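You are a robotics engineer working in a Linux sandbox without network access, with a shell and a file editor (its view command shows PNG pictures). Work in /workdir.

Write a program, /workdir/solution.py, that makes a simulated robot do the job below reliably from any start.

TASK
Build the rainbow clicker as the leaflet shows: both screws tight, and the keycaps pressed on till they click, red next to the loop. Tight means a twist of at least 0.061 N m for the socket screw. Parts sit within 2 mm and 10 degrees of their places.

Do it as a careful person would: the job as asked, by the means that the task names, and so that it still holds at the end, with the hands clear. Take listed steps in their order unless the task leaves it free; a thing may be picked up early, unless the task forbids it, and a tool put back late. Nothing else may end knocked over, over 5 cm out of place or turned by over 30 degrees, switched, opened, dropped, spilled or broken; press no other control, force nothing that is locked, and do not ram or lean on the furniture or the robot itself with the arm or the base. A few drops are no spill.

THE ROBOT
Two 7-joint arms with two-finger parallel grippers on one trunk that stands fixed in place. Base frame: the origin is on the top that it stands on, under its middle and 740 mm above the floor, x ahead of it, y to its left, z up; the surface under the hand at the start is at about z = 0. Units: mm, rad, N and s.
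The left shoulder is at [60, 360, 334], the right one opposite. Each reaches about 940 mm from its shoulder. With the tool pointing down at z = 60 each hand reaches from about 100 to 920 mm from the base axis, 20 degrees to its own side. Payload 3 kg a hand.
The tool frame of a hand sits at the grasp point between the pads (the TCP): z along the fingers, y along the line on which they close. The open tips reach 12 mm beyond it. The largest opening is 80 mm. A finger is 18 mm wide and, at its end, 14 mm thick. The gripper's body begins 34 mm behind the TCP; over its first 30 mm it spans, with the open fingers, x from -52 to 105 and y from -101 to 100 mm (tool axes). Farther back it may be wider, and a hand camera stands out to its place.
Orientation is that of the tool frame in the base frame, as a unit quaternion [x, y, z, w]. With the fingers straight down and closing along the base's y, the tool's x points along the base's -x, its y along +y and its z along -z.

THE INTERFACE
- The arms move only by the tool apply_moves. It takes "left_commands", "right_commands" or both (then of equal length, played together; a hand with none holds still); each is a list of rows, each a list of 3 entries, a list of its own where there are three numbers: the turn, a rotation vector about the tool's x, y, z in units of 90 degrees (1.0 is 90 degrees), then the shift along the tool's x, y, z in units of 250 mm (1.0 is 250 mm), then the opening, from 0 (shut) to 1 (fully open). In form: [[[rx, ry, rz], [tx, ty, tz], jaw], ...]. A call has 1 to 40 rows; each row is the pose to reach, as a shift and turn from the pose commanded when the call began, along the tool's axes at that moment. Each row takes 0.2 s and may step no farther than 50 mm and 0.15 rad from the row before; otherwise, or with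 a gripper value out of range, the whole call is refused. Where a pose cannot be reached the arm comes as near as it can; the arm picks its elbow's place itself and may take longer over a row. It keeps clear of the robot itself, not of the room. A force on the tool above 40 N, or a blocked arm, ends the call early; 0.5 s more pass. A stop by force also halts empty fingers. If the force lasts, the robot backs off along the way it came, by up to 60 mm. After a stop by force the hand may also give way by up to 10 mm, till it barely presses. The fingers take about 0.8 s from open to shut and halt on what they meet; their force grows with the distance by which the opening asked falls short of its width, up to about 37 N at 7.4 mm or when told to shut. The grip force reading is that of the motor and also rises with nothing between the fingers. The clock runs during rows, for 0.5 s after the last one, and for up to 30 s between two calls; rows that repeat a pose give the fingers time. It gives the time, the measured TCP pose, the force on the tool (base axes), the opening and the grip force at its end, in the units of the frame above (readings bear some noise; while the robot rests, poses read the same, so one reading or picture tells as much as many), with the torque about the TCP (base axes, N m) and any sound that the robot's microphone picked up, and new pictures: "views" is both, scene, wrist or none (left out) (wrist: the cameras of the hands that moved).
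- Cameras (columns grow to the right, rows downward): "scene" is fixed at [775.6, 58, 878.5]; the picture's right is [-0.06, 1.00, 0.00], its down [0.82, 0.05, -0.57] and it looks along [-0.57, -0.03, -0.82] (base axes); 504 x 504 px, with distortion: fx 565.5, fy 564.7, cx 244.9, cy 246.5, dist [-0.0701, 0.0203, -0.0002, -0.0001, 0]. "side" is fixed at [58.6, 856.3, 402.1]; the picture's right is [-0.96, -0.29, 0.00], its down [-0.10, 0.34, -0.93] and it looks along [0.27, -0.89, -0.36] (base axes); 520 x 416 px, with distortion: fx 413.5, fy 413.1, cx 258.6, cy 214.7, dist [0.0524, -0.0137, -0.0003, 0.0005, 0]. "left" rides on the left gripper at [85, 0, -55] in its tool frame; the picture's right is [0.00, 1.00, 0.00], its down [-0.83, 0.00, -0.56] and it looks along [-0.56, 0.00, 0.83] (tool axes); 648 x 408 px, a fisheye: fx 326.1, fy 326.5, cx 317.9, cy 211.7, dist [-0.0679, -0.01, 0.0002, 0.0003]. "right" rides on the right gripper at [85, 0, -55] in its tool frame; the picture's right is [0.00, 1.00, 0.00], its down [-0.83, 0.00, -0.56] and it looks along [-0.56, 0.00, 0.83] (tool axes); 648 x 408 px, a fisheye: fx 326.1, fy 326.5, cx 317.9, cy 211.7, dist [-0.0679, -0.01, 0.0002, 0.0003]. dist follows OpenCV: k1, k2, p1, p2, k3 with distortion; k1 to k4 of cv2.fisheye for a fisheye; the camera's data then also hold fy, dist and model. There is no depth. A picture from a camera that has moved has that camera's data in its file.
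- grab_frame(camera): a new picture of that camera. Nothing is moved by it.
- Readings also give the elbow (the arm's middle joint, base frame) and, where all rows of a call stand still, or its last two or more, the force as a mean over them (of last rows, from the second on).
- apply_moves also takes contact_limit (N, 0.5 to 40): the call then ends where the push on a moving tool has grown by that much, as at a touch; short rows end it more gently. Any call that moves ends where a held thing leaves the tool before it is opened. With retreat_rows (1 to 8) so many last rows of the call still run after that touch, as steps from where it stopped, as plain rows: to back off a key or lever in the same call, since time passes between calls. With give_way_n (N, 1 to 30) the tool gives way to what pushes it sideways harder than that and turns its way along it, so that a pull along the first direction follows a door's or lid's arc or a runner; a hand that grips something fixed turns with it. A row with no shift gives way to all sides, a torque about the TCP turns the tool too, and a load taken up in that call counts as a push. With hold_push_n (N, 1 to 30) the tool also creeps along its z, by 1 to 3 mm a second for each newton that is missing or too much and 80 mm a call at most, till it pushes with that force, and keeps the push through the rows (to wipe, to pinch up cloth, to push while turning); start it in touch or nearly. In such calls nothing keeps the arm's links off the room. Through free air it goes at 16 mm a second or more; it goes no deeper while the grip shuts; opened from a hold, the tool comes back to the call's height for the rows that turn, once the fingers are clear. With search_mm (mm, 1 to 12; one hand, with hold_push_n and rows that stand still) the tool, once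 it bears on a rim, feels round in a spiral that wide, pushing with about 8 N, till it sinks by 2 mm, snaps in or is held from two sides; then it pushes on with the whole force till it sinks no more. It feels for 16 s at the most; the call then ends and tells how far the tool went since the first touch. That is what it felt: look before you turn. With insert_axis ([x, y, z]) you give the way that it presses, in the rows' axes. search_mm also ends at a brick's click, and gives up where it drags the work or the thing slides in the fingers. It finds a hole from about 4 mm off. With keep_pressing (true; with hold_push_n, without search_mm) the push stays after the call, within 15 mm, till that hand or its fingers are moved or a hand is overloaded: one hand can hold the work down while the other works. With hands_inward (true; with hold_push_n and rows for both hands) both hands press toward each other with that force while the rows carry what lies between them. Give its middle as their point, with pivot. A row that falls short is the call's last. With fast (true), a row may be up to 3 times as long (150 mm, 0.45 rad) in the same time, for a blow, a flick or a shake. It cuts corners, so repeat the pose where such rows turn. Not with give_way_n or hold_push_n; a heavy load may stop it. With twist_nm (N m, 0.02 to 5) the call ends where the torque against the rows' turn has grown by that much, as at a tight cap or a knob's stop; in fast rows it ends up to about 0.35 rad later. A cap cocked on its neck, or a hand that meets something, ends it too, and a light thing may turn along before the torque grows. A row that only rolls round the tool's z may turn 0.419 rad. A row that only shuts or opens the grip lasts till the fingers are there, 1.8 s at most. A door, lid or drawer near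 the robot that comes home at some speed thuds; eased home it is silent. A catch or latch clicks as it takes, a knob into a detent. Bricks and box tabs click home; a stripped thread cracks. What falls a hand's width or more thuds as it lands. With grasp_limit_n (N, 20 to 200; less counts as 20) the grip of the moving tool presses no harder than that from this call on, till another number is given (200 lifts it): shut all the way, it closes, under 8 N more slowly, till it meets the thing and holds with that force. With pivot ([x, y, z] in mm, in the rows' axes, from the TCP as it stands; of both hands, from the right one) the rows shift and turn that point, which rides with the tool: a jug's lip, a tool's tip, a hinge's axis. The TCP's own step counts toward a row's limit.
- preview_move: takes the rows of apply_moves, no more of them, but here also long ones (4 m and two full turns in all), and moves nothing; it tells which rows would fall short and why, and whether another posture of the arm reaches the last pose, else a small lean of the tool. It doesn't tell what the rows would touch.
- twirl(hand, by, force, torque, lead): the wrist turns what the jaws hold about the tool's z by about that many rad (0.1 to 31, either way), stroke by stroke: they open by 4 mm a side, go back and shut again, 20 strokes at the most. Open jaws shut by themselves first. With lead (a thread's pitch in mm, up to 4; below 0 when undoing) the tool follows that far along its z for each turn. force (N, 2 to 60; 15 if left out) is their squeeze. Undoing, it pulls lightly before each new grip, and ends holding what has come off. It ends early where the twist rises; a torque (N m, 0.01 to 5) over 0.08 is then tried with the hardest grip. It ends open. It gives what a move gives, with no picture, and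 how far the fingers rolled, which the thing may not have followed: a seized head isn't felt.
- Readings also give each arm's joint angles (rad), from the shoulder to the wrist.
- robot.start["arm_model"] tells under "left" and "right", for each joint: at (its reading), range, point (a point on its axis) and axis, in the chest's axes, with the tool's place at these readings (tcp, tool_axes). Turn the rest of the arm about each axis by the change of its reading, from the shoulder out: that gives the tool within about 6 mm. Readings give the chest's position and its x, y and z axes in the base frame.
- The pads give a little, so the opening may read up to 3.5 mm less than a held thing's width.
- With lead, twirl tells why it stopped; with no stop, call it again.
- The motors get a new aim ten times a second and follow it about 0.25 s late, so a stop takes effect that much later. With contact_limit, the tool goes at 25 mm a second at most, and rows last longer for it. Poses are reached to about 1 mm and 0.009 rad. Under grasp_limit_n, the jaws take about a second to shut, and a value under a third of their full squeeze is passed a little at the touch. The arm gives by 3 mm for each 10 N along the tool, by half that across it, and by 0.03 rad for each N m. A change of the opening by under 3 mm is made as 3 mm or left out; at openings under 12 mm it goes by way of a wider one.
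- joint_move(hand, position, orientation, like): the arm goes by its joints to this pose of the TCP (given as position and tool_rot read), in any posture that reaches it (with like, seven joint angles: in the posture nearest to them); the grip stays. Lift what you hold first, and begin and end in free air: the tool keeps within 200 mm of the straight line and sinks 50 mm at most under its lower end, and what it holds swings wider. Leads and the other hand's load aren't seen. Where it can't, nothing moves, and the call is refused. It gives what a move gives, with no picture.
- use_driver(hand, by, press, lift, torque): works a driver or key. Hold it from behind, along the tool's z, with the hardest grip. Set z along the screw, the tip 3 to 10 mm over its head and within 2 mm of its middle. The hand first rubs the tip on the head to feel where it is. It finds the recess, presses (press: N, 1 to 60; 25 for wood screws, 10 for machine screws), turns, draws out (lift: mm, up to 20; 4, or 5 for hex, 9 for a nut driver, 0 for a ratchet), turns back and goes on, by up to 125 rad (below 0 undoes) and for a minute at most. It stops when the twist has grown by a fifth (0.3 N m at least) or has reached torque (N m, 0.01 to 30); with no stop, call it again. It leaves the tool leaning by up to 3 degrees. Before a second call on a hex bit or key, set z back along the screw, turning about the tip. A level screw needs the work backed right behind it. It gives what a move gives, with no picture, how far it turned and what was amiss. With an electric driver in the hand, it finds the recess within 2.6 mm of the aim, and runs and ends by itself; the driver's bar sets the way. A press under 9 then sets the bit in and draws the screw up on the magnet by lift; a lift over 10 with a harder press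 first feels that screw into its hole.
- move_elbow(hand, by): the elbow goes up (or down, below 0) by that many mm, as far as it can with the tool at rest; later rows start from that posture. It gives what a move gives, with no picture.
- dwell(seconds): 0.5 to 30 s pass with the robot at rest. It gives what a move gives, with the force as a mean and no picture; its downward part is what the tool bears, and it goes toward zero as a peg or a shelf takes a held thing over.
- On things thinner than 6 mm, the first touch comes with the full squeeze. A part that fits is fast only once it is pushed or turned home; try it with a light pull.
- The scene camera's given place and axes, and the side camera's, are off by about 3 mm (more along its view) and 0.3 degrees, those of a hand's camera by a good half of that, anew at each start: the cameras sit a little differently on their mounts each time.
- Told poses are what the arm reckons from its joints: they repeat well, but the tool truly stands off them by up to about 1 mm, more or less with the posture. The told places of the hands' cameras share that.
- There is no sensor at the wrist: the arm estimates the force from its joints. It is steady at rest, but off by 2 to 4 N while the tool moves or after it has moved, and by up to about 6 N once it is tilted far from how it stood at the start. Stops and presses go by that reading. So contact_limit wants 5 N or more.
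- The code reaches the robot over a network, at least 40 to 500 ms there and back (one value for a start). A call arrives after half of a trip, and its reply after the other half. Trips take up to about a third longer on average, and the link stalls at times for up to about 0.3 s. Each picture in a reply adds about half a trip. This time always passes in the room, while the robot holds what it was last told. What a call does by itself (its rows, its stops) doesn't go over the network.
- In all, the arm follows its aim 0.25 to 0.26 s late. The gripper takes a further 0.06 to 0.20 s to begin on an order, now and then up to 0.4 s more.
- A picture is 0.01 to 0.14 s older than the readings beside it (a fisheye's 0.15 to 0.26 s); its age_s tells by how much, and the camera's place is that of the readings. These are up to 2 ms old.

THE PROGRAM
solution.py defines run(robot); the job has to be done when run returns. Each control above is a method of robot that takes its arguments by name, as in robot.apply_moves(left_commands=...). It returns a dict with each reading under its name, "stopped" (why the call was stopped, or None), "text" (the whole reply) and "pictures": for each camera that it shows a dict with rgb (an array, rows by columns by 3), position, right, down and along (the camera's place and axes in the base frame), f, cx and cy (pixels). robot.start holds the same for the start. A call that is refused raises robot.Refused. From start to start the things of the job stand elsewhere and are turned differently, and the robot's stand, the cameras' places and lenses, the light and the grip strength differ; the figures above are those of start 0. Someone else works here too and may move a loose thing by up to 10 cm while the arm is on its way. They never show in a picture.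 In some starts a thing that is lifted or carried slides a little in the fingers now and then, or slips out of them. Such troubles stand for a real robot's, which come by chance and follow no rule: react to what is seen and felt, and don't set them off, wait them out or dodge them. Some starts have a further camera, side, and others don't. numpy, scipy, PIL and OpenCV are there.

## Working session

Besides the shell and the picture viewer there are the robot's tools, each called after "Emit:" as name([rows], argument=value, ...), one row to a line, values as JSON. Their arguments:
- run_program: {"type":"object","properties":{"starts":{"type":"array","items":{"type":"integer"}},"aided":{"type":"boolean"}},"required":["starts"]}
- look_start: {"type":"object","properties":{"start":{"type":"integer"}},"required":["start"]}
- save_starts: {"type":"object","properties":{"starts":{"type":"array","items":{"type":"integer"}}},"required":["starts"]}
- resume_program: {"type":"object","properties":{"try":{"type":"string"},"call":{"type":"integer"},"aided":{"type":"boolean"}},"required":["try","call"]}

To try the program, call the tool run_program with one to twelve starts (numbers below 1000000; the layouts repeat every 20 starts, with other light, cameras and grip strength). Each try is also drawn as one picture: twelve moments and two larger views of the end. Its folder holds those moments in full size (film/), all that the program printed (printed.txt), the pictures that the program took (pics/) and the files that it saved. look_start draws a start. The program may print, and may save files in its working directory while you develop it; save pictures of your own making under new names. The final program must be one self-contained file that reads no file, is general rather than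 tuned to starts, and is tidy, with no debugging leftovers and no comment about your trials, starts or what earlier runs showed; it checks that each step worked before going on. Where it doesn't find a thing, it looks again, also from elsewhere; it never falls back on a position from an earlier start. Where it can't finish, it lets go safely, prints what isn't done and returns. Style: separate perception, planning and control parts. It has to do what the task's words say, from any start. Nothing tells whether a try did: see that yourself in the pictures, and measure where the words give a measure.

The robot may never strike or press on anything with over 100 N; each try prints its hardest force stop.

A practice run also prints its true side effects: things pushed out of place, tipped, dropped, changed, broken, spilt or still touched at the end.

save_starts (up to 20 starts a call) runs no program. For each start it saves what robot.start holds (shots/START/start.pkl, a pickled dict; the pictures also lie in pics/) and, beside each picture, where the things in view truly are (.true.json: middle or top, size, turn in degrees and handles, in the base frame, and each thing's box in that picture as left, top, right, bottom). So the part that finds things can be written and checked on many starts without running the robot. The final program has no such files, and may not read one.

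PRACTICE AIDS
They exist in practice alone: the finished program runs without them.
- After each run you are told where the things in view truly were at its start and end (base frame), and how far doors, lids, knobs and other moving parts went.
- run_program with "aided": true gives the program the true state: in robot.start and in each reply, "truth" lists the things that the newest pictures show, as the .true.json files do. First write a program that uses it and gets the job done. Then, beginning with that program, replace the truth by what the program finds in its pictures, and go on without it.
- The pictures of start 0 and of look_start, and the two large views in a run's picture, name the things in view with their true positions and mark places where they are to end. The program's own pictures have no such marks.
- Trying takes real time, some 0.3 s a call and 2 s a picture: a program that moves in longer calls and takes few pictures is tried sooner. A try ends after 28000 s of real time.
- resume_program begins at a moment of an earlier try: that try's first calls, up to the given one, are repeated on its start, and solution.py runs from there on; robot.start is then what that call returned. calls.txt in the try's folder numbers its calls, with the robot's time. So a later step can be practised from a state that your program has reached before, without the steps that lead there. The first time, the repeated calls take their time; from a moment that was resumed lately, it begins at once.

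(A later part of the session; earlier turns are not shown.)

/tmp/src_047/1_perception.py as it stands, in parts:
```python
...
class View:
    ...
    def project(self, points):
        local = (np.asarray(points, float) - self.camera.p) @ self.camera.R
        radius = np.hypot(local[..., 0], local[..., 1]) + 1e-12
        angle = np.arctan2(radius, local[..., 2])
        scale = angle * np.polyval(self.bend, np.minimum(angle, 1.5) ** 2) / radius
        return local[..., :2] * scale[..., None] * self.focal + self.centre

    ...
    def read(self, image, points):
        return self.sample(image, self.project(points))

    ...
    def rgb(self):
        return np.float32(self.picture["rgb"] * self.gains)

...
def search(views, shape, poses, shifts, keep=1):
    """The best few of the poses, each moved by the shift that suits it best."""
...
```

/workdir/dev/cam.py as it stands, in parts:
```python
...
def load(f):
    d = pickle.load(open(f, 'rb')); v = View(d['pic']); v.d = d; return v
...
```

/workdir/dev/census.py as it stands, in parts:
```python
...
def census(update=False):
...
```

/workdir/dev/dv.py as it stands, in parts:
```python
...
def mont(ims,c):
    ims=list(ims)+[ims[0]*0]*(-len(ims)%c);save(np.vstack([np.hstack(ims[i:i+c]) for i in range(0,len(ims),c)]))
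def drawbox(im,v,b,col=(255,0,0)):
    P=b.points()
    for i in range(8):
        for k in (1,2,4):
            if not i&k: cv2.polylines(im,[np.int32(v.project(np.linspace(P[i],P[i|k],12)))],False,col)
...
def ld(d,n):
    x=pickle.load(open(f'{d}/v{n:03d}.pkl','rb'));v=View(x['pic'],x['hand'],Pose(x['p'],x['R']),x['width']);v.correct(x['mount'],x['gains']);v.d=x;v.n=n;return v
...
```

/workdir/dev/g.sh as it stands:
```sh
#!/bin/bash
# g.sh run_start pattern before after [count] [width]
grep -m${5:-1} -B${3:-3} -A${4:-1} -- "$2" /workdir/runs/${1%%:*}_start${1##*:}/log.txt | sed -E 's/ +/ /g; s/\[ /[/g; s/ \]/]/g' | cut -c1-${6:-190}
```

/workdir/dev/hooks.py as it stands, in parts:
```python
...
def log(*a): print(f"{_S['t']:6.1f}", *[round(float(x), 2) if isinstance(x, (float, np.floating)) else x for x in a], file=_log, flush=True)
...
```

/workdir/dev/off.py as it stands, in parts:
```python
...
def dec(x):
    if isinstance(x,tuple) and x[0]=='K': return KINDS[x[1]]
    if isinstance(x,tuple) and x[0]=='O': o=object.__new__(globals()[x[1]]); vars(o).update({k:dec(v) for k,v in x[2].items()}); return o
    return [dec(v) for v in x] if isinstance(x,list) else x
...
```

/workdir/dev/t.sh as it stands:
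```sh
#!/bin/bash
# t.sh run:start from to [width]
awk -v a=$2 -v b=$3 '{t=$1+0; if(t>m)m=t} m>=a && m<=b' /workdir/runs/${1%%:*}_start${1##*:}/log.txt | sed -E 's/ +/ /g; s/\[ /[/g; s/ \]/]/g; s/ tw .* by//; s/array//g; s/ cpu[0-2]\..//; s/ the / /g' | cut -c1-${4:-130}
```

```bash
cd /workdir && dev/t.sh 049:108 1528 2000 140 | grep -v "take see\|found no way to take\|elbow\| press \| pick "; echo; dev/t.sh 049:115 1730 2000 140 | grep -v "take see\|found no way to take\|elbow\| press \| pick "
```

```text
1534.7 fit red keycap [125, 126] [327.55 -121.8 2.71] y49.4 t0.0 s0.91 True TRUE [-0.5 -0.2 -0.2] y141.0 t0
1541.5 fit yellow keycap [127, 128] [343.65 -83.84 2.7] y176.5 t0.0 s0.89 True TRUE [0.4 -0.2 -0.2] y87.0 t0
1545.2 take get at red keycap right c127 [330.87 -124.65 15.45] y139.4 t180.0 [0.8 0.2 -0.1 2.8 0.1 0.1 1.3]
1553.7 grip 21.6 [-1.4 0. 0.1] 23.2
1560.4 CHAOS red keycap [386.9 -24.6 44.6] y146.0 t179.8 None
1560.4 SETBACK CHAOS v129
1561.7 grip 0.0 [-2.4 0. 0.] 18.1
1576.3 fit red keycap [132, 133] [326.58 -125.2 15.71] y62.0 t180.0 s0.93 True TRUE [-0.6 -0.8 -0.2] y151.0 t180
1580.4 take get at red keycap right c242 [343.65 -83.84 15.25] y-93.5 t180.0 [0.6 0.3 0.2 2.7 -0.3 0.2 -0.5]
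1587.2 grip 21.6 [-2.9 -1.1 1.3] 23.2
1594.6 take lay yellow keycap down right c5 [360. -60. 16.5] y-90.0 t180.0 [0.5 0.3 0.2 2.6 -0.3 0.2 -0.6] cpu5.2
1614.0 take get at red keycap right c270 [326.88 -124.63 18.15] y75.8 t151.0 [0.5 0.3 0.3 2.5 -0.5 0.8 -3.2]
1619.1 grip 21.6 [-0.3 -2.4 -0.3] 23.0
1636.8 STOP right held thing left tool None [-1.2 0.1 -0.4] 0.0
1636.8 SETBACK right arm was stopped: stopped in row 7 (right hand): held thing left tool; commanded pose is now measured one v137
1637.7 grip 0.0 [-1.5 -0.8 -0.5] 17.9
1660.8 fit red keycap [140, 141] [354.6 22.17 15.71] y71.4 t180.0 s0.90 True TRUE [-0.6 -0.2 -0.2] y-18.0 t180
1664.5 take get at red keycap right c271 [354.64 22.8 18.45] y86.4 t151.0 [0.6 0.6 0.4 2.1 -0.5 1.1 -3.3]
1671.3 grip 21.6 [-3.9 -0.4 -0.3] 22.8
1682.8 take lay red keycap down right c151 [412.49 145.66 18.45] y30.0 t136.0 [-1.3 -1. 2.3 2.2 -0.1 -0.4 -2.1]
1709.8 fit red keycap [143, 144] [431.24 156.59 15.71] y30.2 t180.0 s0.92 True TRUE [-0.2 0.4 -0.2] y-60.0 t180
1714.3 take get at red keycap left c254 [430.92 157.13 18.15] y120.2 t151.0 [-0.4 0.6 0.7 2.8 -0. -0.5 -0.9]
1719.2 grip 21.6 [-1.3 2.4 2.3] 22.4
1726.7 take lay red keycap down left c156 [345. 51.43 20.77] y90.0 t136.0 [-1.5 -0.7 2.5 2.2 0. 1.1 -0.6]
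1739.3 fit red keycap [146, 147] [344.63 73.34 15.71] y1.6 t180.0 s0.95 True TRUE [0.4 -0.3 -0.2] y-89.0 t180
1742.5 take get at red keycap left c254 [344.68 71.5 18.43] y91.6 t136.0 [-1.1 -0.9 2.2 2.2 0.4 1.1 -0.9]
1750.7 grip 21.8 [0.4 -1.9 3.9] 23.5
1772.3 STOP left held thing left tool thud [2.1 -1. 1.7] 0.0
1772.3 SETBACK left arm was stopped: stopped in row 5 (left hand): held thing left tool; commanded pose is now measured one v148
1773.1 grip 0.0 [2.4 -1.3 1.5] 17.3
1791.5 fit red keycap [151, 152] [364.69 152.81 15.71] y8.1 t180.0 s0.79 True TRUE [0.3 0.2 -0.2] y6.0 t180
1795.5 take get at red keycap left c254 [364.78 152.18 18.15] y-81.9 t151.0 [-0. 0.4 0.7 2.5 -0.8 0.9 -3.2]
1800.7 grip 21.6 [1.5 -1.5 4.] 22.7
1818.2 take lay red keycap down left c156 [345. 51.29 20.64] y90.0 t136.0 [0.6 0.6 0.4 2.1 -0.6 1.3 -0.1] cpu8.8
1830.0 fit red keycap [154, 155] [345.15 76.2 15.71] y0.4 t180.0 s0.97 True TRUE [-0.2 -0.2 -0.2] y179.0 t180
1833.3 take get at red keycap left c254 [345.16 74.36 18.43] y90.4 t136.0 [0.5 0.6 0.4 2.2 -0.7 1.2 -0.1]
1841.8 grip 21.6 [-0.9 -1. 2.2] 23.0
1852.8 take lay red keycap down left c158 [180. 22.38 15.01] y-90.0 t151.0 [0.3 0.6 0.9 2.5 -0.7 1. -2.9]
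1871.1 fit red keycap [157, 158] [179.47 44.14 7.7] y2.5 t180.0 s0.79 True TRUE [-0.5 -0.1 -0.2] y3.0 t180
1877.9 take get at red keycap left c270 [178.86 44.28 10.14] y167.5 t151.0 [-0.8 -0.6 2.6 2.9 0.8 -0.3 0.9]
1886.3 grip 21.8 [-0.3 0.6 1.9] 22.8
1901.5 take lay red keycap down left c170 [180. 21.34 18.68] y90.0 t136.0 [-0.9 -0.7 2.3 2.3 0.3 1.2 -0.5] cpu7.7
1915.7 fit red keycap [160, 161] [177.37 48.19 7.7] y14.3 t180.0 s0.72 True TRUE [-0.4 0.8 -0.2] y-76.0 t180
1941.4 change True 26s
1943.2 take get at red keycap right c254 [177.21 48.8 10.14] y104.3 t151.0 [1.1 0.5 0.3 2.3 -0.4 0.9 -3.3]
1948.1 grip 21.6 [-3.6 -1.4 0.4] 23.2
1970.5 take lay red keycap down right c176 [426.36 41.33 21.81] y150.0 t150.0 [0.8 0.6 -0.1 2.1 0.8 0.9 0.6] cpu8.8
1986.1 fit red keycap [163, 164] [425.12 41.82 16.88] y-29.5 t118.4 s0.59 False TRUE [-1.1 -0.5 -0.8] y-30.0 t117
1989.2 fit red keycap [163, 164, 165] [425.1 41.6 17.01] y-29.7 t118.1 s0.57 False TRUE [-1.1 -0.4 -1.] y-30.0 t117
1994.1 fit red keycap [163, 164, 165, 166] [425.08 41.64 16.58] y-29.8 t116.9 s0.61 False TRUE [-1. -0.4 -0.6] y-30.0 t117
1999.7 take get at red keycap right c194 [419.06 44.95 18.14] y151.0 t151.0 [2. 0.9 -0.9 2.2 0.5 0.4 1.3]

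1739.6 fit red keycap [163, 164] [325.49 -199.21 7.97] y7.9 t0.0 s0.87 True TRUE [-0.5 0.2 -0.5] y-81.0 t0
1743.3 take take red keycap right c51 [325.49 -199.21 23.97] y-82.1 t168.0 [0.1 0.2 0.4 2.8 -0.9 0.3 -0.4]
1752.6 grip 21.2 [0.7 1.8 -0.8] 37.6
1756.8 CHAOS red keycap [288.7 -46.7 76.4] y-86.6 t168.2 None
1756.8 SETBACK CHAOS v165
1758.1 grip 0.0 [-0.2 1.8 -1.] 27.1
1774.3 fit red keycap [168, 169] [310.53 -99.67 20.97] y99.5 t180.0 s0.92 True TRUE [-0.5 -0.3 -0.5] y100.0 t180
1777.5 take get at red keycap right c254 [312.35 -99.36 24.19] y-170.5 t136.0 [0.1 0.5 0.5 2.4 0.1 1. 0.4]
1787.0 grip 21.6 [1.6 1.7 -1.1] 38.6
1794.9 take lay red keycap down right c148 [345. -8.45 26.81] y-90.0 t151.0 [-0.1 0.6 0.8 2.7 -0. -0.3 -1.]
1812.7 fit red keycap [171, 172] [344.99 14. 20.97] y-180.0 t180.0 s0.94 True TRUE [0. -0. -0.5] y-180.0 t180
1817.6 take get at red keycap right c254 [345.62 14. 23.41] y0.0 t151.0 [0.3 0.5 0.5 2.2 0.1 0.8 -2.5]
1827.0 grip 21.6 [2.7 0.5 -1.4] 38.0
1847.3 take lay red keycap down right c150 [400.69 7.47 23.71] y-60.0 t136.0 [1.1 0.6 -0.1 2.1 -0.7 1. -0.5] cpu14.0
1860.2 fit red keycap [174, 175] [411.62 -11.38 20.97] y119.9 t180.0 s0.88 True TRUE [0.4 0.4 -0.5] y120.0 t180
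1863.9 take get at red keycap right c253 [410.7 -9.78 23.46] y-60.1 t136.0 [1.1 0.6 -0.1 2.1 -0.7 1. -0.5]
1873.1 grip 21.6 [0.5 0.6 -2.3] 37.9
1881.5 take lay red keycap down right c148 [345. -7.74 26.25] y-90.0 t151.0 [1.6 0.4 -0.7 2.5 1.9 0.5 -2.3]
1897.9 fit red keycap [177, 178] [345.01 12.81 20.97] y90.4 t180.0 s0.94 True TRUE [-0. 0.2 -0.5] y90.0 t180
1900.6 take get at red keycap right c254 [345.64 12.82 23.41] y0.4 t151.0 [1.3 0.5 -0.4 2.2 0.7 1. -2.9]
1907.2 grip 21.2 [0.7 1.4 -1.5] 37.5
1927.3 take lay red keycap down right c152 [349.45 7.71 23.95] y-120.0 t136.0 [1.7 0.9 -0.8 1.8 0.5 1.5 -0.5] cpu12.6
1944.8 fit red keycap [180, 181] [337.95 -11.48 20.97] y56.9 t180.0 s0.79 True TRUE [0. -0.5 -0.5] y-31.0 t180
1947.5 take get at red keycap right c254 [338.3 -10.95 23.41] y56.9 t151.0 [1.4 0.5 -0.5 2.2 0.3 1. -3.4]
1956.8 grip 21.2 [0.1 0.7 -1.] 38.2
1977.6 take lay red keycap down right c150 [400.77 7.33 23.71] y-60.0 t136.0 [2. 0.9 -0.9 2.1 0.1 0.9 -1.1] cpu13.1
1984.3 SETBACK cannot get red keycap to lie well v182
1994.6 fit red keycap [183, 184] [411.27 -12.43 20.97] y29.9 t180.0 s0.88 True TRUE [-0.3 0.4 -0.5] y-150.0 t180
1999.0 take get at red keycap right c253 [410.35 -10.83 23.46] y-60.1 t136.0 [1.2 0.6 -0.2 2.1 -0.7 1. -0.6]
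```

```bash
cd /workdir && cat > dev/flips.py <<'E'
import glob,re,sys,collections
C=collections.defaultdict(collections.Counter)
for f in sorted(glob.glob('runs/0*_start*/log.txt')):
    if int(f[5:8])<int(sys.argv[1]): continue
    fits={};cur=None
    for l in open(f):
        m=re.search(r'fit ([\w ]+?) \[[\d, ]+\] \[(.*?)\] y\S+ t(\S+) s(\S+)',l)
        if m:
            k=m[1];p=[float(x) for x in m[2].split()];t=round(float(m[3]));t=t if t in(0,80,92,100,123,180,90) else -1
            if float(m[4])>0.3:
                fits.setdefault(k,[]).append((p,t))
                if cur and len(cur)==5 and cur[0]==k and abs(p[0]-cur[4][0])+abs(p[1]-cur[4][1])<70: C[(k.split()[-1],*cur[1:4])][t]+=1;cur=None
        m=re.search(r'take get at the ([\w ]+?) (left|right) c\S+ \[(.*?)\] y\S+ t(\S+)',l)
        if m and m[1] in fits:
            p=[float(x) for x in m[3].split()];q,t=min(fits[m[1]][::-1],key=lambda e:round((abs(e[0][0]-p[0])+abs(e[0][1]-p[1]))/40))
            cur=[m[1],t,180-round(float(m[4]))]
        m=re.search(r'take lay the ([\w ]+?) down (left|right) c\S+ \[(.*?)\] y\S+ t(\S+)',l)
        if m and cur and len(cur)==3: cur=cur+[180-round(float(m[4])),[float(x) for x in m[3].split()]] if m[1]==cur[0] else None
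for k in sorted(C): print(k,dict(C[k]))
E
python dev/flips.py 30
```

```text
('keycap', -1, 0, 15) {0: 2}
('keycap', -1, 0, 29) {0: 6}
('keycap', -1, 0, 30) {0: 4}
('keycap', -1, 6, 30) {0: 1}
('keycap', -1, 12, 0) {0: 1}
('keycap', -1, 12, 15) {0: 3}
('keycap', -1, 15, 15) {0: 6}
('keycap', -1, 15, 29) {0: 3}
('keycap', -1, 15, 30) {0: 1}
('keycap', -1, 15, 44) {0: 2}
('keycap', -1, 16, 44) {0: 1}
('keycap', -1, 17, 15) {0: 1}
('keycap', -1, 19, 29) {0: 1}
('keycap', -1, 23, 30) {0: 1}
('keycap', -1, 29, 29) {0: 1}
('keycap', -1, 29, 44) {0: 1}
('keycap', -1, 30, 15) {0: 1}
('keycap', -1, 30, 30) {0: 1}
('keycap', -1, 32, 44) {0: 1}
('keycap', -1, 47, 15) {0: 1}
('keycap', -1, 48, 44) {0: 2}
('keycap', -1, 52, 29) {0: 1}
('keycap', 0, 0, 0) {0: 7}
('keycap', 0, 0, 15) {0: 1}
('keycap', 0, 15, 15) {0: 14}
('keycap', 0, 29, 29) {0: 4}
('keycap', 0, 30, 30) {0: 4}
('keycap', 0, 44, 44) {0: 19}
('keycap', 0, 48, 44) {0: 4}
('keycap', 0, 52, 44) {0: 1}
('keycap', 0, 57, 44) {0: 1}
('keycap', 180, 29, 30) {-1: 1}
('keycap', 180, 29, 44) {180: 8}
('keycap', 180, 44, 29) {180: 4}
('screw', -1, 0, 29) {80: 1}
('screw', -1, 0, 30) {80: 2}
('screw', -1, 15, 29) {80: 1}
('screw', -1, 30, 44) {80: 1}
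('screw', 80, 0, 0) {80: 64}
('screw', 80, 0, 15) {80: 3}
('screw', 80, 0, 29) {80: 1}
('screw', 80, 15, 15) {80: 16}
('screw', 80, 30, 15) {80: 1}
('screw', 80, 30, 30) {80: 5}
('screw', 80, 44, 15) {80: 1}
('screw', 80, 44, 44) {80: 1}
('switch', -1, 15, 29) {0: 1}
('switch', -1, 19, 15) {0: 2}
('switch', 0, 0, 0) {0: 10}
('switch', 0, 15, 0) {0: 1}
('switch', 0, 15, 15) {0: 9}
('switch', 0, 29, 29) {0: 4}
('switch', 0, 30, 30) {0: 3}
('switch', 0, 44, 30) {0: 8}
('switch', 0, 44, 44) {0: 9}
('switch', 0, 48, 30) {0: 5}
('switch', 0, 48, 44) {0: 8}
('switch', 0, 52, 44) {0: 2}
('switch', 0, 57, 44) {0: 3}
('switch', 0, 60, 44) {0: 1}
('switch', 100, 0, 0) {100: 2}
('switch', 100, 15, 15) {100: 7}
('switch', 100, 15, 44) {0: 1, 100: 1}
('switch', 100, 29, 30) {0: 1}
('switch', 100, 29, 44) {0: 27}
('switch', 100, 30, 29) {100: 12, 0: 1}
('switch', 100, 44, 15) {123: 1}
('switch', 100, 44, 29) {0: 5}
('switch', 100, 48, 29) {0: 2}
('switch', 100, 52, 29) {0: 1}
('switch', 123, 0, 0) {123: 21, 100: 2}
('switch', 123, 0, 15) {100: 4}
('switch', 123, 0, 29) {100: 2}
('switch', 123, 15, 0) {100: 3}
('switch', 123, 15, 15) {123: 12, 100: 4}
('switch', 123, 15, 30) {100: 1}
('switch', 123, 29, 0) {100: 1}
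('switch', 123, 30, 30) {100: 1, 123: 2}
('switch', 123, 30, 44) {100: 4}
('switch', 123, 44, 15) {123: 1}
('switch', 123, 44, 29) {100: 1}
('switch', 123, 48, 44) {-1: 1}
('switch', 123, 52, 44) {100: 1}
```

```bash
cd /workdir && grep -h "keycap.*TRUE.* t\(8[5-9]\|9[0-9]\)$" runs/0*/log.txt | cut -c1-160 | head -5; dev/g.sh 049:110 "no way to park" 12 3 1 190; dev/g.sh 049:109 "no way to park" 6 1 1 190;  dev/g.sh 049:101 "no way to park" 6 1 1 190
```

```text
2024.3 take see the screw right c22 [464.45 -212.32 76.35] y150.0 t135.0 [-0.2 0.5 0.4 2.2 0.3 1.1 0.5] cpu0.1
2031.3 take see the screw right c28 [313. -151.26 56.8] y-90.0 t120.0 [0.3 0.6 0.7 2.3 -0.8 1.5 0.] cpu0.1
2032.4 fit screw [162, 163, 164] [382.62 -231.37 0.37] y-165.0 t80.0 s0.01 True TRUE [-135.6 358.5 28.2] y-49.0 t0
2043.6 take see the screw left c18 [183.45 535.44 76.35] y-150.0 t135.0 [-0.7 0.1 -0.1 2.8 -0.2 1. -0.1] cpu0.6
2047.2 take see the screw left c27 [223.76 385. 76.35] y180.0 t135.0 [-0.3 0. 0.2 2.9 -0.1 1. 0.] cpu0.1
2051.1 take see the screw left c79 [246.45 469.68 76.35] y150.0 t135.0 [-0.4 0.1 0.2 2.9 -0.6 0.9 -0.2] cpu0.4
2052.2 fit screw [165, 166, 167] [141.74 454.1 0.37] y-9.1 t80.0 s0.07 True TRUE [89.1 -327.8 28.2] y-49.0 t0
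2096.1 take see the screw left c59 [34.48 -54.48 150.59] y150.0 t135.0 [-0.6 -0.5 2. 2.3 0.9 1.5 0.2] cpu0.4
2132.8 POSTURE right False [2.61 -1.05 0.05 2.79 -0.56 1.52 -0.74] [2.23 -0.62 0.02 2.79 -0.58 1.54 -0.71] [2.3 -0.73 0.05 2.79 -0.57 1.53 -0.72]
2132.8 change False 35s
2137.5 take see the screw right c80 [-179.93 -130.15 56.8] y60.0 t120.0 [2.5 0.4 0.3 2.7 -1.4 1.2 -0.1] cpu15.6
2141.6 take see the screw right c105 [-145.32 -73.44 39.73] y30.0 t150.0 [2.1 0.3 0.2 2.7 -1.1 0.6 -0.3] cpu0.3
2146.1 SETBACK found no way to park v178
2146.1 SETBACK the right arm cannot get out of the way v178
2151.2 SETBACK found no way to park v178
2151.2 SETBACK the right arm cannot get out of the way v178
2539.4 POSTURE right False [2.58 -1.02 0.07 2.77 -0.55 1.5 -0.75] [2.23 -0.59 0.02 2.76 -0.58 1.53 -0.71] [2.4 -0.81 0.05 2.77 -0.56 1.51 -0.73]
2539.4 change False 35s
2549.9 change True 10s
2551.5 take see the screw right c81 [-147.56 -53.7 94.11] y-120.0 t180.0 [2.1 0. 0.1 2.8 -0. 0.3 1.1] cpu12.4
2557.5 take see the screw right c116 [-134.3 -143. 83.84] y-0.0 t150.0 [2.1 0.1 0.3 2.8 -0.5 0.8 -0.3] cpu1.1
2558.6 fit screw [253, 254, 255] [-82.49 -61.62 -6.63] y-88.1 t80.0 s-0.09 True TRUE [337.2 -4.1 28.2] y34.0 t0
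2592.2 SETBACK found no way to park v255
2592.2 SETBACK the right arm cannot get out of the way v255
2584.9 change False 29s
2594.1 change True 9s
2594.9 take see the screw right c81 [-147.56 -59.7 97.82] y-120.0 t180.0 [2.2 0. -0. 2.8 0. 0.3 1.1] cpu13.7
2609.0 change True 13s
2610.2 take see the screw right c91 [-153. -80. 97.82] y90.0 t180.0 [2.2 -0. 0. 2.9 0. 0.3 -2.5] cpu1.3
2653.9 change True 43s
2654.8 SETBACK found no way to park v346
2654.8 SETBACK the right arm cannot get out of the way v346
```

```bash
cd /workdir && cat > /tmp/a.py <<'E'
exec(open('/workdir/dev/off.py').read())
C=census()
X=sorted((t['centre'][0],t['centre'][1],t['name'],s) for s,T in C.items() for t in T if t['name'] in('key switch','socket screw','keycap'))
print(X[:8]);print(X[-3:])
for s,t0 in((110,1700),(109,1400),(101,700)):
    d=f'runs/049_start{s}';last=None
    for f in sorted(glob.glob(d+'/v*.pkl')):
        x=pickle.load(open(f,'rb'))
        if x['t']<t0: continue
        cur=[(t['centre'],t['tilt']) for t in x['truth'] if t['name']=='socket screw']
        if cur!=last and cur: print(s,f[-7:-4],round(x['t']),cur);last=cur
E
python /tmp/a.py | cut -c1-330 | head -60; grep -h "CHAOS screw " runs/049_start{110,109,101}/log.txt
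```

```text
[(-5.0, 74.0, 'key switch', 18), (-5.0, 74.0, 'key switch', 78), (-5.0, 74.0, 'key switch', 98), (39.0, 129.0, 'key switch', 38), (39.0, 129.0, 'key switch', 58), (39.0, 129.0, 'key switch', 118), (49.0, 98.0, 'key switch', 2), (49.0, 98.0, 'key switch', 22)]
[(530.0, 253.0, 'socket screw', 8), (530.0, 253.0, 'socket screw', 48), (530.0, 253.0, 'socket screw', 68)]
110 131 1705 [([327.0, 257.0, 9.0], 80), ([423.0, 177.0, 5.0], 116)]
110 140 1831 [([327.0, 257.0, 9.0], 80), ([457.0, 174.0, 6.0], 180)]
110 147 1901 [([245.0, 133.0, 50.0], 1), ([457.0, 174.0, 6.0], 180)]
110 148 1910 [([239.0, 125.0, 30.0], 0), ([457.0, 174.0, 6.0], 180)]
110 184 2441 [([240.0, 126.0, 26.0], 0), ([457.0, 174.0, 6.0], 180)]
109 147 1402 [([360.0, 165.0, 2.0], 80), ([420.0, 171.0, 2.0], 80)]
109 150 1454 [([256.0, 126.0, 43.0], 1), ([420.0, 171.0, 2.0], 80)]
109 151 1466 [([255.0, 117.0, 23.0], 0), ([420.0, 171.0, 2.0], 80)]
109 167 1615 [([254.0, 117.0, 23.0], 0), ([256.0, 127.0, 43.0], 1)]
109 168 1626 [([255.0, 117.0, 23.0], 0), ([303.0, 22.0, 108.0], 50)]
109 169 1631 [([255.0, 117.0, 23.0], 0), ([302.0, 42.0, 105.0], 40)]
109 170 1637 [([255.0, 117.0, 23.0], 0), ([362.0, 22.0, 83.0], 10)]
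109 171 1656 [([255.0, 117.0, 23.0], 0), ([259.0, 108.0, 43.0], 0)]
109 172 1667 [([255.0, 117.0, 23.0], 0), ([304.0, 22.0, 107.0], 50)]
109 173 1673 [([255.0, 117.0, 23.0], 0), ([302.0, 42.0, 105.0], 40)]
109 174 1678 [([255.0, 117.0, 23.0], 0), ([362.0, 22.0, 83.0], 10)]
109 175 1706 [([255.0, 117.0, 23.0], 0), ([344.0, 15.0, 2.0], 80)]
109 179 1748 [([255.0, 117.0, 23.0], 0), ([324.0, 56.0, 2.0], 80)]
109 183 1820 [([255.0, 117.0, 23.0], 0), ([344.0, 16.0, 2.0], 80)]
109 187 1862 [([255.0, 117.0, 23.0], 0), ([260.0, 108.0, 43.0], 2)]
109 188 1874 [([255.0, 117.0, 23.0], 0), ([303.0, 22.0, 107.0], 50)]
109 189 1879 [([255.0, 117.0, 23.0], 0), ([302.0, 43.0, 105.0], 40)]
109 190 1884 [([255.0, 117.0, 23.0], 0), ([362.0, 21.0, 82.0], 10)]
109 191 1903 [([255.0, 117.0, 23.0], 0), ([259.0, 109.0, 43.0], 1)]
109 192 1914 [([255.0, 117.0, 23.0], 0), ([304.0, 22.0, 108.0], 50)]
109 193 1919 [([255.0, 117.0, 23.0], 0), ([302.0, 42.0, 105.0], 40)]
109 194 1925 [([255.0, 117.0, 23.0], 0), ([361.0, 22.0, 82.0], 10)]
109 195 1956 [([255.0, 117.0, 23.0], 0), ([344.0, 15.0, 2.0], 80)]
109 199 2000 [([255.0, 117.0, 23.0], 0), ([367.0, 56.0, 2.0], 80)]
109 206 2081 [([255.0, 117.0, 23.0], 0), ([405.0, 14.0, 2.0], 80)]
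109 210 2135 [([255.0, 117.0, 23.0], 0), ([253.0, 106.0, 44.0], 1)]
109 211 2149 [([260.0, 114.0, 23.0], 0), ([313.0, 120.0, 6.0], 115)]
109 231 2308 [([260.0, 114.0, 23.0], 0), ([258.0, -79.0, 43.0], 34)]
109 232 2319 [([260.0, 114.0, 23.0], 0), ([305.0, 21.0, 110.0], 84)]
109 233 2324 [([260.0, 114.0, 23.0], 0), ([302.0, 45.0, 108.0], 74)]
109 234 2330 [([260.0, 114.0, 23.0], 0), ([365.0, 22.0, 83.0], 44)]
109 235 2342 [([260.0, 114.0, 23.0], 0), ([256.0, -63.0, 43.0], 34)]
109 236 2373 [([260.0, 114.0, 23.0], 0), ([342.0, 19.0, 2.0], 80)]
109 240 2413 [([260.0, 114.0, 23.0], 0), ([263.0, -79.0, 43.0], 2)]
109 241 2427 [([260.0, 114.0, 23.0], 0), ([255.0, -74.0, 23.0], 0)]
101 074 710 [([402.0, 126.0, 6.0], 80), ([380.0, 95.0, 6.0], 80)]
101 091 859 [([402.0, 126.0, 6.0], 80), ([384.0, 99.0, 6.0], 80)]
101 095 895 [([402.0, 126.0, 6.0], 80), ([251.0, 90.0, 47.0], 2)]
101 096 902 [([402.0, 126.0, 6.0], 80), ([253.0, 82.0, 27.0], 0)]
101 111 998 [([391.0, -14.0, 6.0], 80), ([253.0, 82.0, 27.0], 0)]
101 115 1038 [([252.0, 92.0, 46.0], 1), ([253.0, 82.0, 27.0], 0)]
101 116 1050 [([253.0, 82.0, 41.0], 0), ([253.0, 82.0, 27.0], 0)]
101 140 1170 [([257.0, 79.0, 43.0], 18), ([255.0, 81.0, 29.0], 7)]
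101 141 1179 [([253.0, 79.0, 41.0], 17), ([253.0, 81.0, 27.0], 0)]
1822.6 CHAOS screw [420.1 168.9 159.8] y168.7 t165.7 thud
1740.2 CHAOS screw [313.   49.  100.5] y10.0 t170.6 None
 852.1 CHAOS screw [377.2  73.1  39.6] y1.8 t179.6 None
```

```bash
cd /workdir && dev/t.sh 049:110 1815 1990 110 | grep "fit screw\|see screw\|CHAOS\|STEP" | cut -c1-110; cat > /tmp/a.py <<'E'
exec(open('/workdir/dev/off.py').read())
d='runs/049_start110'
w=dec(pickle.load(open(f'{d}/s9.pkl','rb'))['world'])
c=np.array([457,174,6.])
ims=[]
for n in (140,141,153,154,157,160):
    v=ld(d,n);print(n,v.d['t'],v.tool.p.round())
    im=np.ascontiguousarray(v.rgb.copy())
    for b in w.scenery: drawbox(im,v,b)
    cv2.circle(im,tuple(np.int32(v.project(c))),24,(255,0,255));ims.append(im)
mont(ims,3)
E
python /tmp/a.py
```

```text
1822.6 CHAOS screw [420.1 168.9 159.8] y168.7 t165.7 thud
1822.6 SETBACK CHAOS v139
1829.9 take see screw left c2 [393.86 119.12 60.99] y120.0 t165.0 [-1.8 -0.4 2.5 2.5 0.2 0.6 -0.5]
1834.9 take see screw left c3 [398.74 160.68 68.04] y30.0 t180.0 [-1.9 -0.2 2.6 2.7 0.5 0.3 -2.4]
1838.5 take see screw left c8 [376.24 141.71 68.04] y-30.0 t180.0 [-1.9 -0.2 2.6 2.7 0.4 0.2 -3.4]
1845.2 take see screw left c0 [350.41 215.18 47.73] y120.0 t150.0 [-1.3 -0.7 2. 2.6 0.6 0.9 -0.9]
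1853.2 take see screw left c25 [346.1 212.49 68.4] y30.0 t165.0 [-1.8 -0.1 2.3 2.8 0.7 0.5 -2.8]
1857.7 take see screw left c27 [325.46 258.4 68.4] y-60.0 t165.0 [-1.7 -0. 2.1 2.9 -0.3 0.4 -3.5]
1858.8 fit screw [143, 144, 145] [323.66 265.49 8.37] y-68.2 t80.0 s0.55 True TRUE [0.3 -0.8 -0.8] y167.0 t80
1914.2 take see screw left c25 [233.69 81.43 94.16] y-0.0 t165.0 [0.5 -0. 0.5 2.8 0.5 0.5 -2.6]
1915.3 STEP 9 build_in screw real 2045
1925.8 take see screw right c1 [469.06 -205.22 58.05] y-150.0 t165.0 [-0.1 0.4 0.5 2.4 -0.4 0.7 0.1]
1930.9 take see screw right c11 [488.97 -216.82 65.1] y120.0 t180.0 [0. 0.3 0.2 2.5 -0.2 0.3 1.5]
1938.8 take see screw right c22 [476.7 -273.56 109.1] y30.0 t180.0 [-0.9 0.2 1. 2.6 -0.4 0.4 -3.1]
1940.0 fit screw [150, 151, 152] [424.95 -227.88 0.37] y1.7 t80.0 s-0.07 False TRUE [23.8 401.6 4.2] y-11.0 t1
1956.2 take see screw right c0 [318. -145.18 47.73] y-90.0 t150.0 [0.8 0.3 0. 2.6 -0.5 0.7 -0.3]
1961.5 take see screw right c25 [312.92 -145. 68.4] y-0.0 t165.0 [0.7 0.1 0. 2.8 0.4 0.5 -2.8]
1966.6 take see screw right c37 [346.97 -150.18 65.1] y-60.0 t180.0 [0.7 0.1 -0. 2.8 0. 0.2 -1.5]
1979.3 take see screw left c17 [309.76 310. 76.35] y180.0 t135.0 [-0.6 0.3 0.7 2.6 -0.1 1.1 0.2]
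1984.5 take see screw left c30 [181. 227.26 56.8] y90.0 t120.0 [0.1 0.6 0.9 2.7 -0.8 1.4 0.3]
1989.5 take see screw left c62 [284.15 214.07 56.8] y150.0 t120.0 [-0.2 0.6 0.7 2.4 -0.3 1.4 0.3]
140 1831.0 [393. 119.  61.]
141 1836.0 [400. 161.  68.]
153 1957.3 [ 317. -145.   48.]
154 1962.6 [ 313. -145.   68.]
157 1985.6 [182. 227.  57.]
160 2002.7 [383. 267.  57.]
```

View /workdir/pics/a.png

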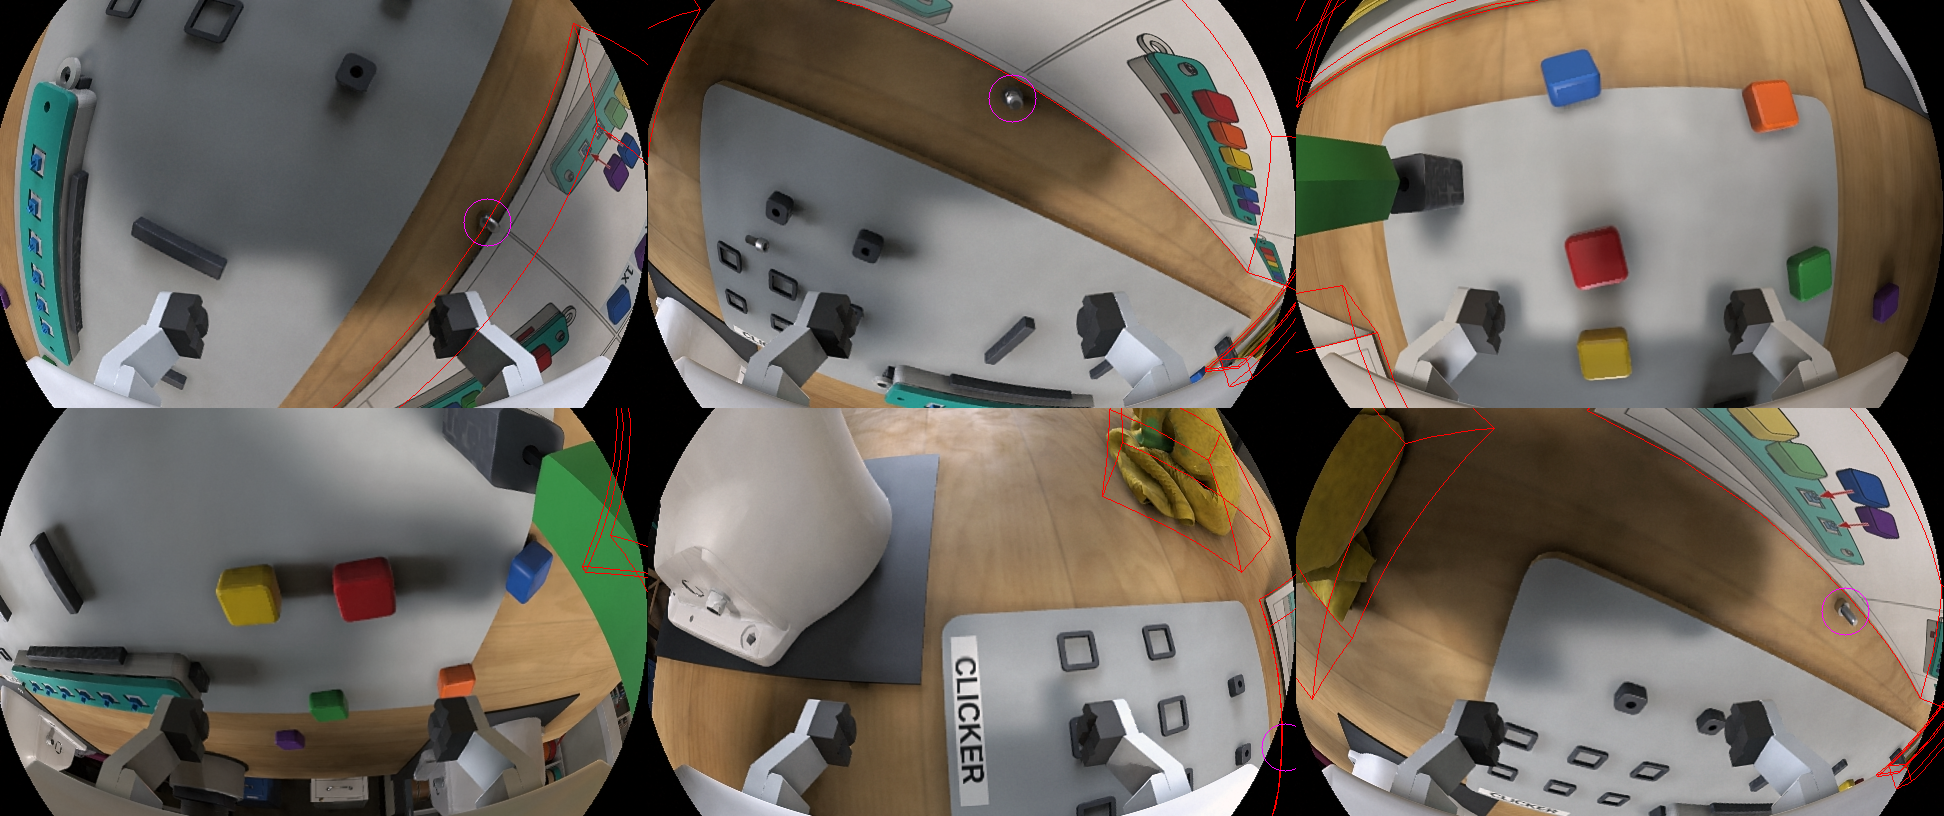

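```bash
cd /workdir && sed -n 1,175p src/1_perception.py
```

```text
# ======================================================================================
# Perception: pictures
# ======================================================================================

CAP_COLOURS = ("red", "orange", "yellow", "green", "blue", "purple")
# Lowest and highest hue (degrees) and least saturation of each paint under white light.
PAINTS = {
    "red": (-20, 7, 0.3), "orange": (9, 24, 0.45), "yellow": (40, 66, 0.32),
    "green": (100, 148, 0.25), "blue": (200, 240, 0.3), "purple": (252, 305, 0.22),
    "teal": (158, 187, 0.25), "stem": (194, 226, 0.33), "wood": (24, 40, 0.24), "handle": (72, 150, 0.3),
}
EDGE_DIRECTIONS = 8
NO_SHIFT = np.zeros((1, 3))


class View:
    """One picture of a hand's fisheye camera."""

    def __init__(self, picture, hand, tool, opening):
        left, _, right = np.linalg.svd(np.column_stack([picture[k] for k in ("right", "down", "along")]))
        self.told = Pose(picture["position"], left @ right)
        self.picture, self.hand, self.tool, self.opening = picture, hand, tool, opening
        self.focal = np.array([picture["f"], picture["fy"]])
        self.centre = np.array([picture["cx"], picture["cy"]])
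        self.bend = np.r_[picture["dist"][::-1], 1.0]
        self.correct(np.zeros(6), np.ones(3))

    def correct(self, mount, gains):
        """Starts afresh from the picture, with the camera's true mount and its white balance."""
        for name in ("smooth", "edges"):
            vars(self).pop(name, None)
        self.camera, self.gains, self.maps = self.told.nudged(mount), np.float32(gains), {}
        self.clear = np.zeros(self.picture["rgb"].shape[:2], np.uint8)
        cv2.circle(self.clear, [int(c) for c in self.centre], int(0.95 * self.focal[0]), 1, -1)
        self.clear[:3] = self.clear[-3:] = 0
        self.cover(finger_boxes(self.tool, self.opening))
        rim = self.project(self.tool(lattice([21], np.linspace(-110, 110, 23), [-31])))
        cv2.fillPoly(self.clear, [np.int32(np.vstack([rim, rim[::-1] + [0, 300]]))], 0)

    def cover(self, boxes):
        """Rules out the pixels that these boxes take up."""
        self.clear = self.uncovered(boxes)

    def uncovered(self, boxes):
        """The clear pixels that these boxes do not take up."""
        mask = self.clear.copy()
        for box in boxes:
            points = box.points(3 if box.half.max() < 30 else 9, box.margin)
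            points = points[unit(points - self.camera.p) @ self.camera.R[:, 2] > 0.1]
            if len(points):
                cv2.fillConvexPoly(mask, cv2.convexHull(np.int32(np.round(self.project(points)))), 0)
        return mask

    def project(self, points):
        local = (np.asarray(points, float) - self.camera.p) @ self.camera.R
        radius = np.hypot(local[..., 0], local[..., 1]) + 1e-12
        angle = np.arctan2(radius, local[..., 2])
        scale = angle * np.polyval(self.bend, np.minimum(angle, 1.5) ** 2) / radius
        return local[..., :2] * scale[..., None] * self.focal + self.centre

    def rays(self, pixels):
        flat = (np.asarray(pixels, float) - self.centre) / self.focal
        angle = bent = norm(flat, axis=-1, keepdims=True) + 1e-12
        for _ in range(8):
            angle = bent / np.polyval(self.bend, angle ** 2)
        return np.concatenate([flat / bent * np.sin(angle), np.cos(angle)], -1) @ self.camera.R.T

    def hit(self, pixels, height):
        rays = self.rays(pixels)
        return self.camera.p + rays * (height - self.camera.p[2]) / np.minimum(rays[..., 2:], -1e-3)

    def scale(self, point):
        """Pixels to the millimetre at a point."""
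        return self.focal[0] / norm(point - self.camera.p, axis=-1)

    def sample(self, image, pixels):
        flat = np.float32(pixels).reshape(-1, 2)
        rows = np.resize(flat, (len(flat) // 1024 + 1, 1024, 2))
        values = cv2.remap(image, rows, None, cv2.INTER_LINEAR).reshape(-1, *image.shape[2:])
        return values[:len(flat)].reshape(np.shape(pixels)[:-1] + image.shape[2:])

    def read(self, image, points):
        return self.sample(image, self.project(points))

    def sees(self, points):
        return self.read(self.clear, points) > 0

    @property
    def rgb(self):
        return np.float32(self.picture["rgb"] * self.gains)

    @cached_property
    def smooth(self):
        return cv2.GaussianBlur(self.rgb, (0, 0), 0.8)

    def glitter(self):
        """How surely each pixel lies in fine detail that is more than grain and runs more than one way."""
        light = cv2.GaussianBlur(self.smooth, (0, 0), 2)
        detail = (self.smooth - light) / (light.mean(2, keepdims=True) + 25)
        dx, dy = cv2.Sobel(detail, -1, 1, 0) / 8, cv2.Sobel(detail, -1, 0, 1) / 8
        xx, yy, xy = (cv2.GaussianBlur((a * b).sum(2), (0, 0), 2) for a, b in ((dx, dx), (dy, dy), (dx, dy)))
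        weakest = np.sqrt(np.maximum(0, 0.47 * (xx + yy) - np.hypot((xx - yy) / 2, xy)))
        grain = np.median(weakest[self.clear > 0]) + 0.001
        return ramp(weakest, 1.1 * grain, 2.8 * grain)

    def tint(self, name):
        """How surely each pixel shows a paint, from 0 to 1."""
        hue, saturation, value = cv2.split(cv2.cvtColor(self.smooth, cv2.COLOR_RGB2HSV))
        if name == "black":
            backdrop = cv2.medianBlur(np.uint8(np.minimum(value, 254)), 81)
            return ramp(value / (backdrop + 1), 0.62, 0.38) * ramp(saturation, 0.6, 0.4)
        if name == "plain":
            return ramp(saturation, 0.42, 0.22)
        if name == "grey":
            return self.tint("plain") * (1 - self.paint("black"))
        if name == "steel":
            return 0.35 + 0.45 * self.glitter()
        low, high, least = PAINTS[name]
        beyond = np.abs(wrap(hue - (low + high) / 2, 360)) - (high - low) / 2
        return ramp(beyond, 2, -2) * ramp(saturation, least - 0.07, least + 0.07) * ramp(saturation * value, 5, 11)

    def paint(self, name):
        """The tint of the clear pixels, kept for the next time."""
        if name not in self.maps:
            self.maps[name] = np.float32(self.tint(name) * self.clear)
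        return self.maps[name]

    @cached_property
    def edges(self):
        """For each direction across an edge, how surely each pixel lies on such an edge."""
        light = cv2.GaussianBlur(self.smooth.mean(2), (0, 0), 4) + 25
        dx, dy = (cv2.Sobel(self.smooth, -1, *order) / 8 / light[..., None] for order in ((1, 0), (0, 1)))
        angles = np.arange(EDGE_DIRECTIONS) * np.pi / EDGE_DIRECTIONS
        slope = np.array([norm(dx * np.float32(np.cos(a)) + dy * np.float32(np.sin(a)), axis=2) for a in angles])
        along = np.roll(slope, EDGE_DIRECTIONS // 2, 0)
        return np.float16((slope - along) / (slope + along + 0.07) * self.clear)


# ======================================================================================
# Perception: shapes and how they are fitted to pictures
# ======================================================================================

def ring(radius, z, sides=16, x=0.0):
    angles = np.arange(sides) * 2 * np.pi / sides
    return np.c_[x + radius * np.cos(angles), radius * np.sin(angles), np.full(sides, z)]


def hexagon(radius, z):
    return ring(radius, z, 6)[:, [1, 0, 2]]


def oblong(length, width, z, corner=0.0, x=0.0):
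    signs = np.array([(1, 1), (-1, 1), (-1, -1), (1, -1)])
    angles = (np.arange(4)[:, None] + (np.linspace(0, 1, 4) if corner else 0)) * np.pi / 2
    arcs = corner * np.stack([np.cos(angles), np.sin(angles)], -1)
    flat = ((signs * (np.array([length, width]) / 2 - corner))[:, None] + arcs).reshape(-1, 2)
    return np.c_[flat + [x, 0], np.full(len(flat), z)]


def square(side, z, corner=0.0, x=0.0):
    return oblong(side, side, z, corner, x)


def walk(loop, pitch):
    """Evenly spaced points on a closed line, and its direction at each."""
    steps = np.roll(loop, -1, 0) - loop
    ends = np.cumsum(norm(steps, axis=1))
    at = np.arange(pitch / 2, ends[-1], pitch)
    index = np.searchsorted(ends, at)
    directions = unit(steps)[index]
    return loop[index] + steps[index] - directions * (ends[index] - at)[:, None], directions


def depth_inside(hull, pixels):
    """How far pixels lie within a convex polygon; below 0 outside."""
```

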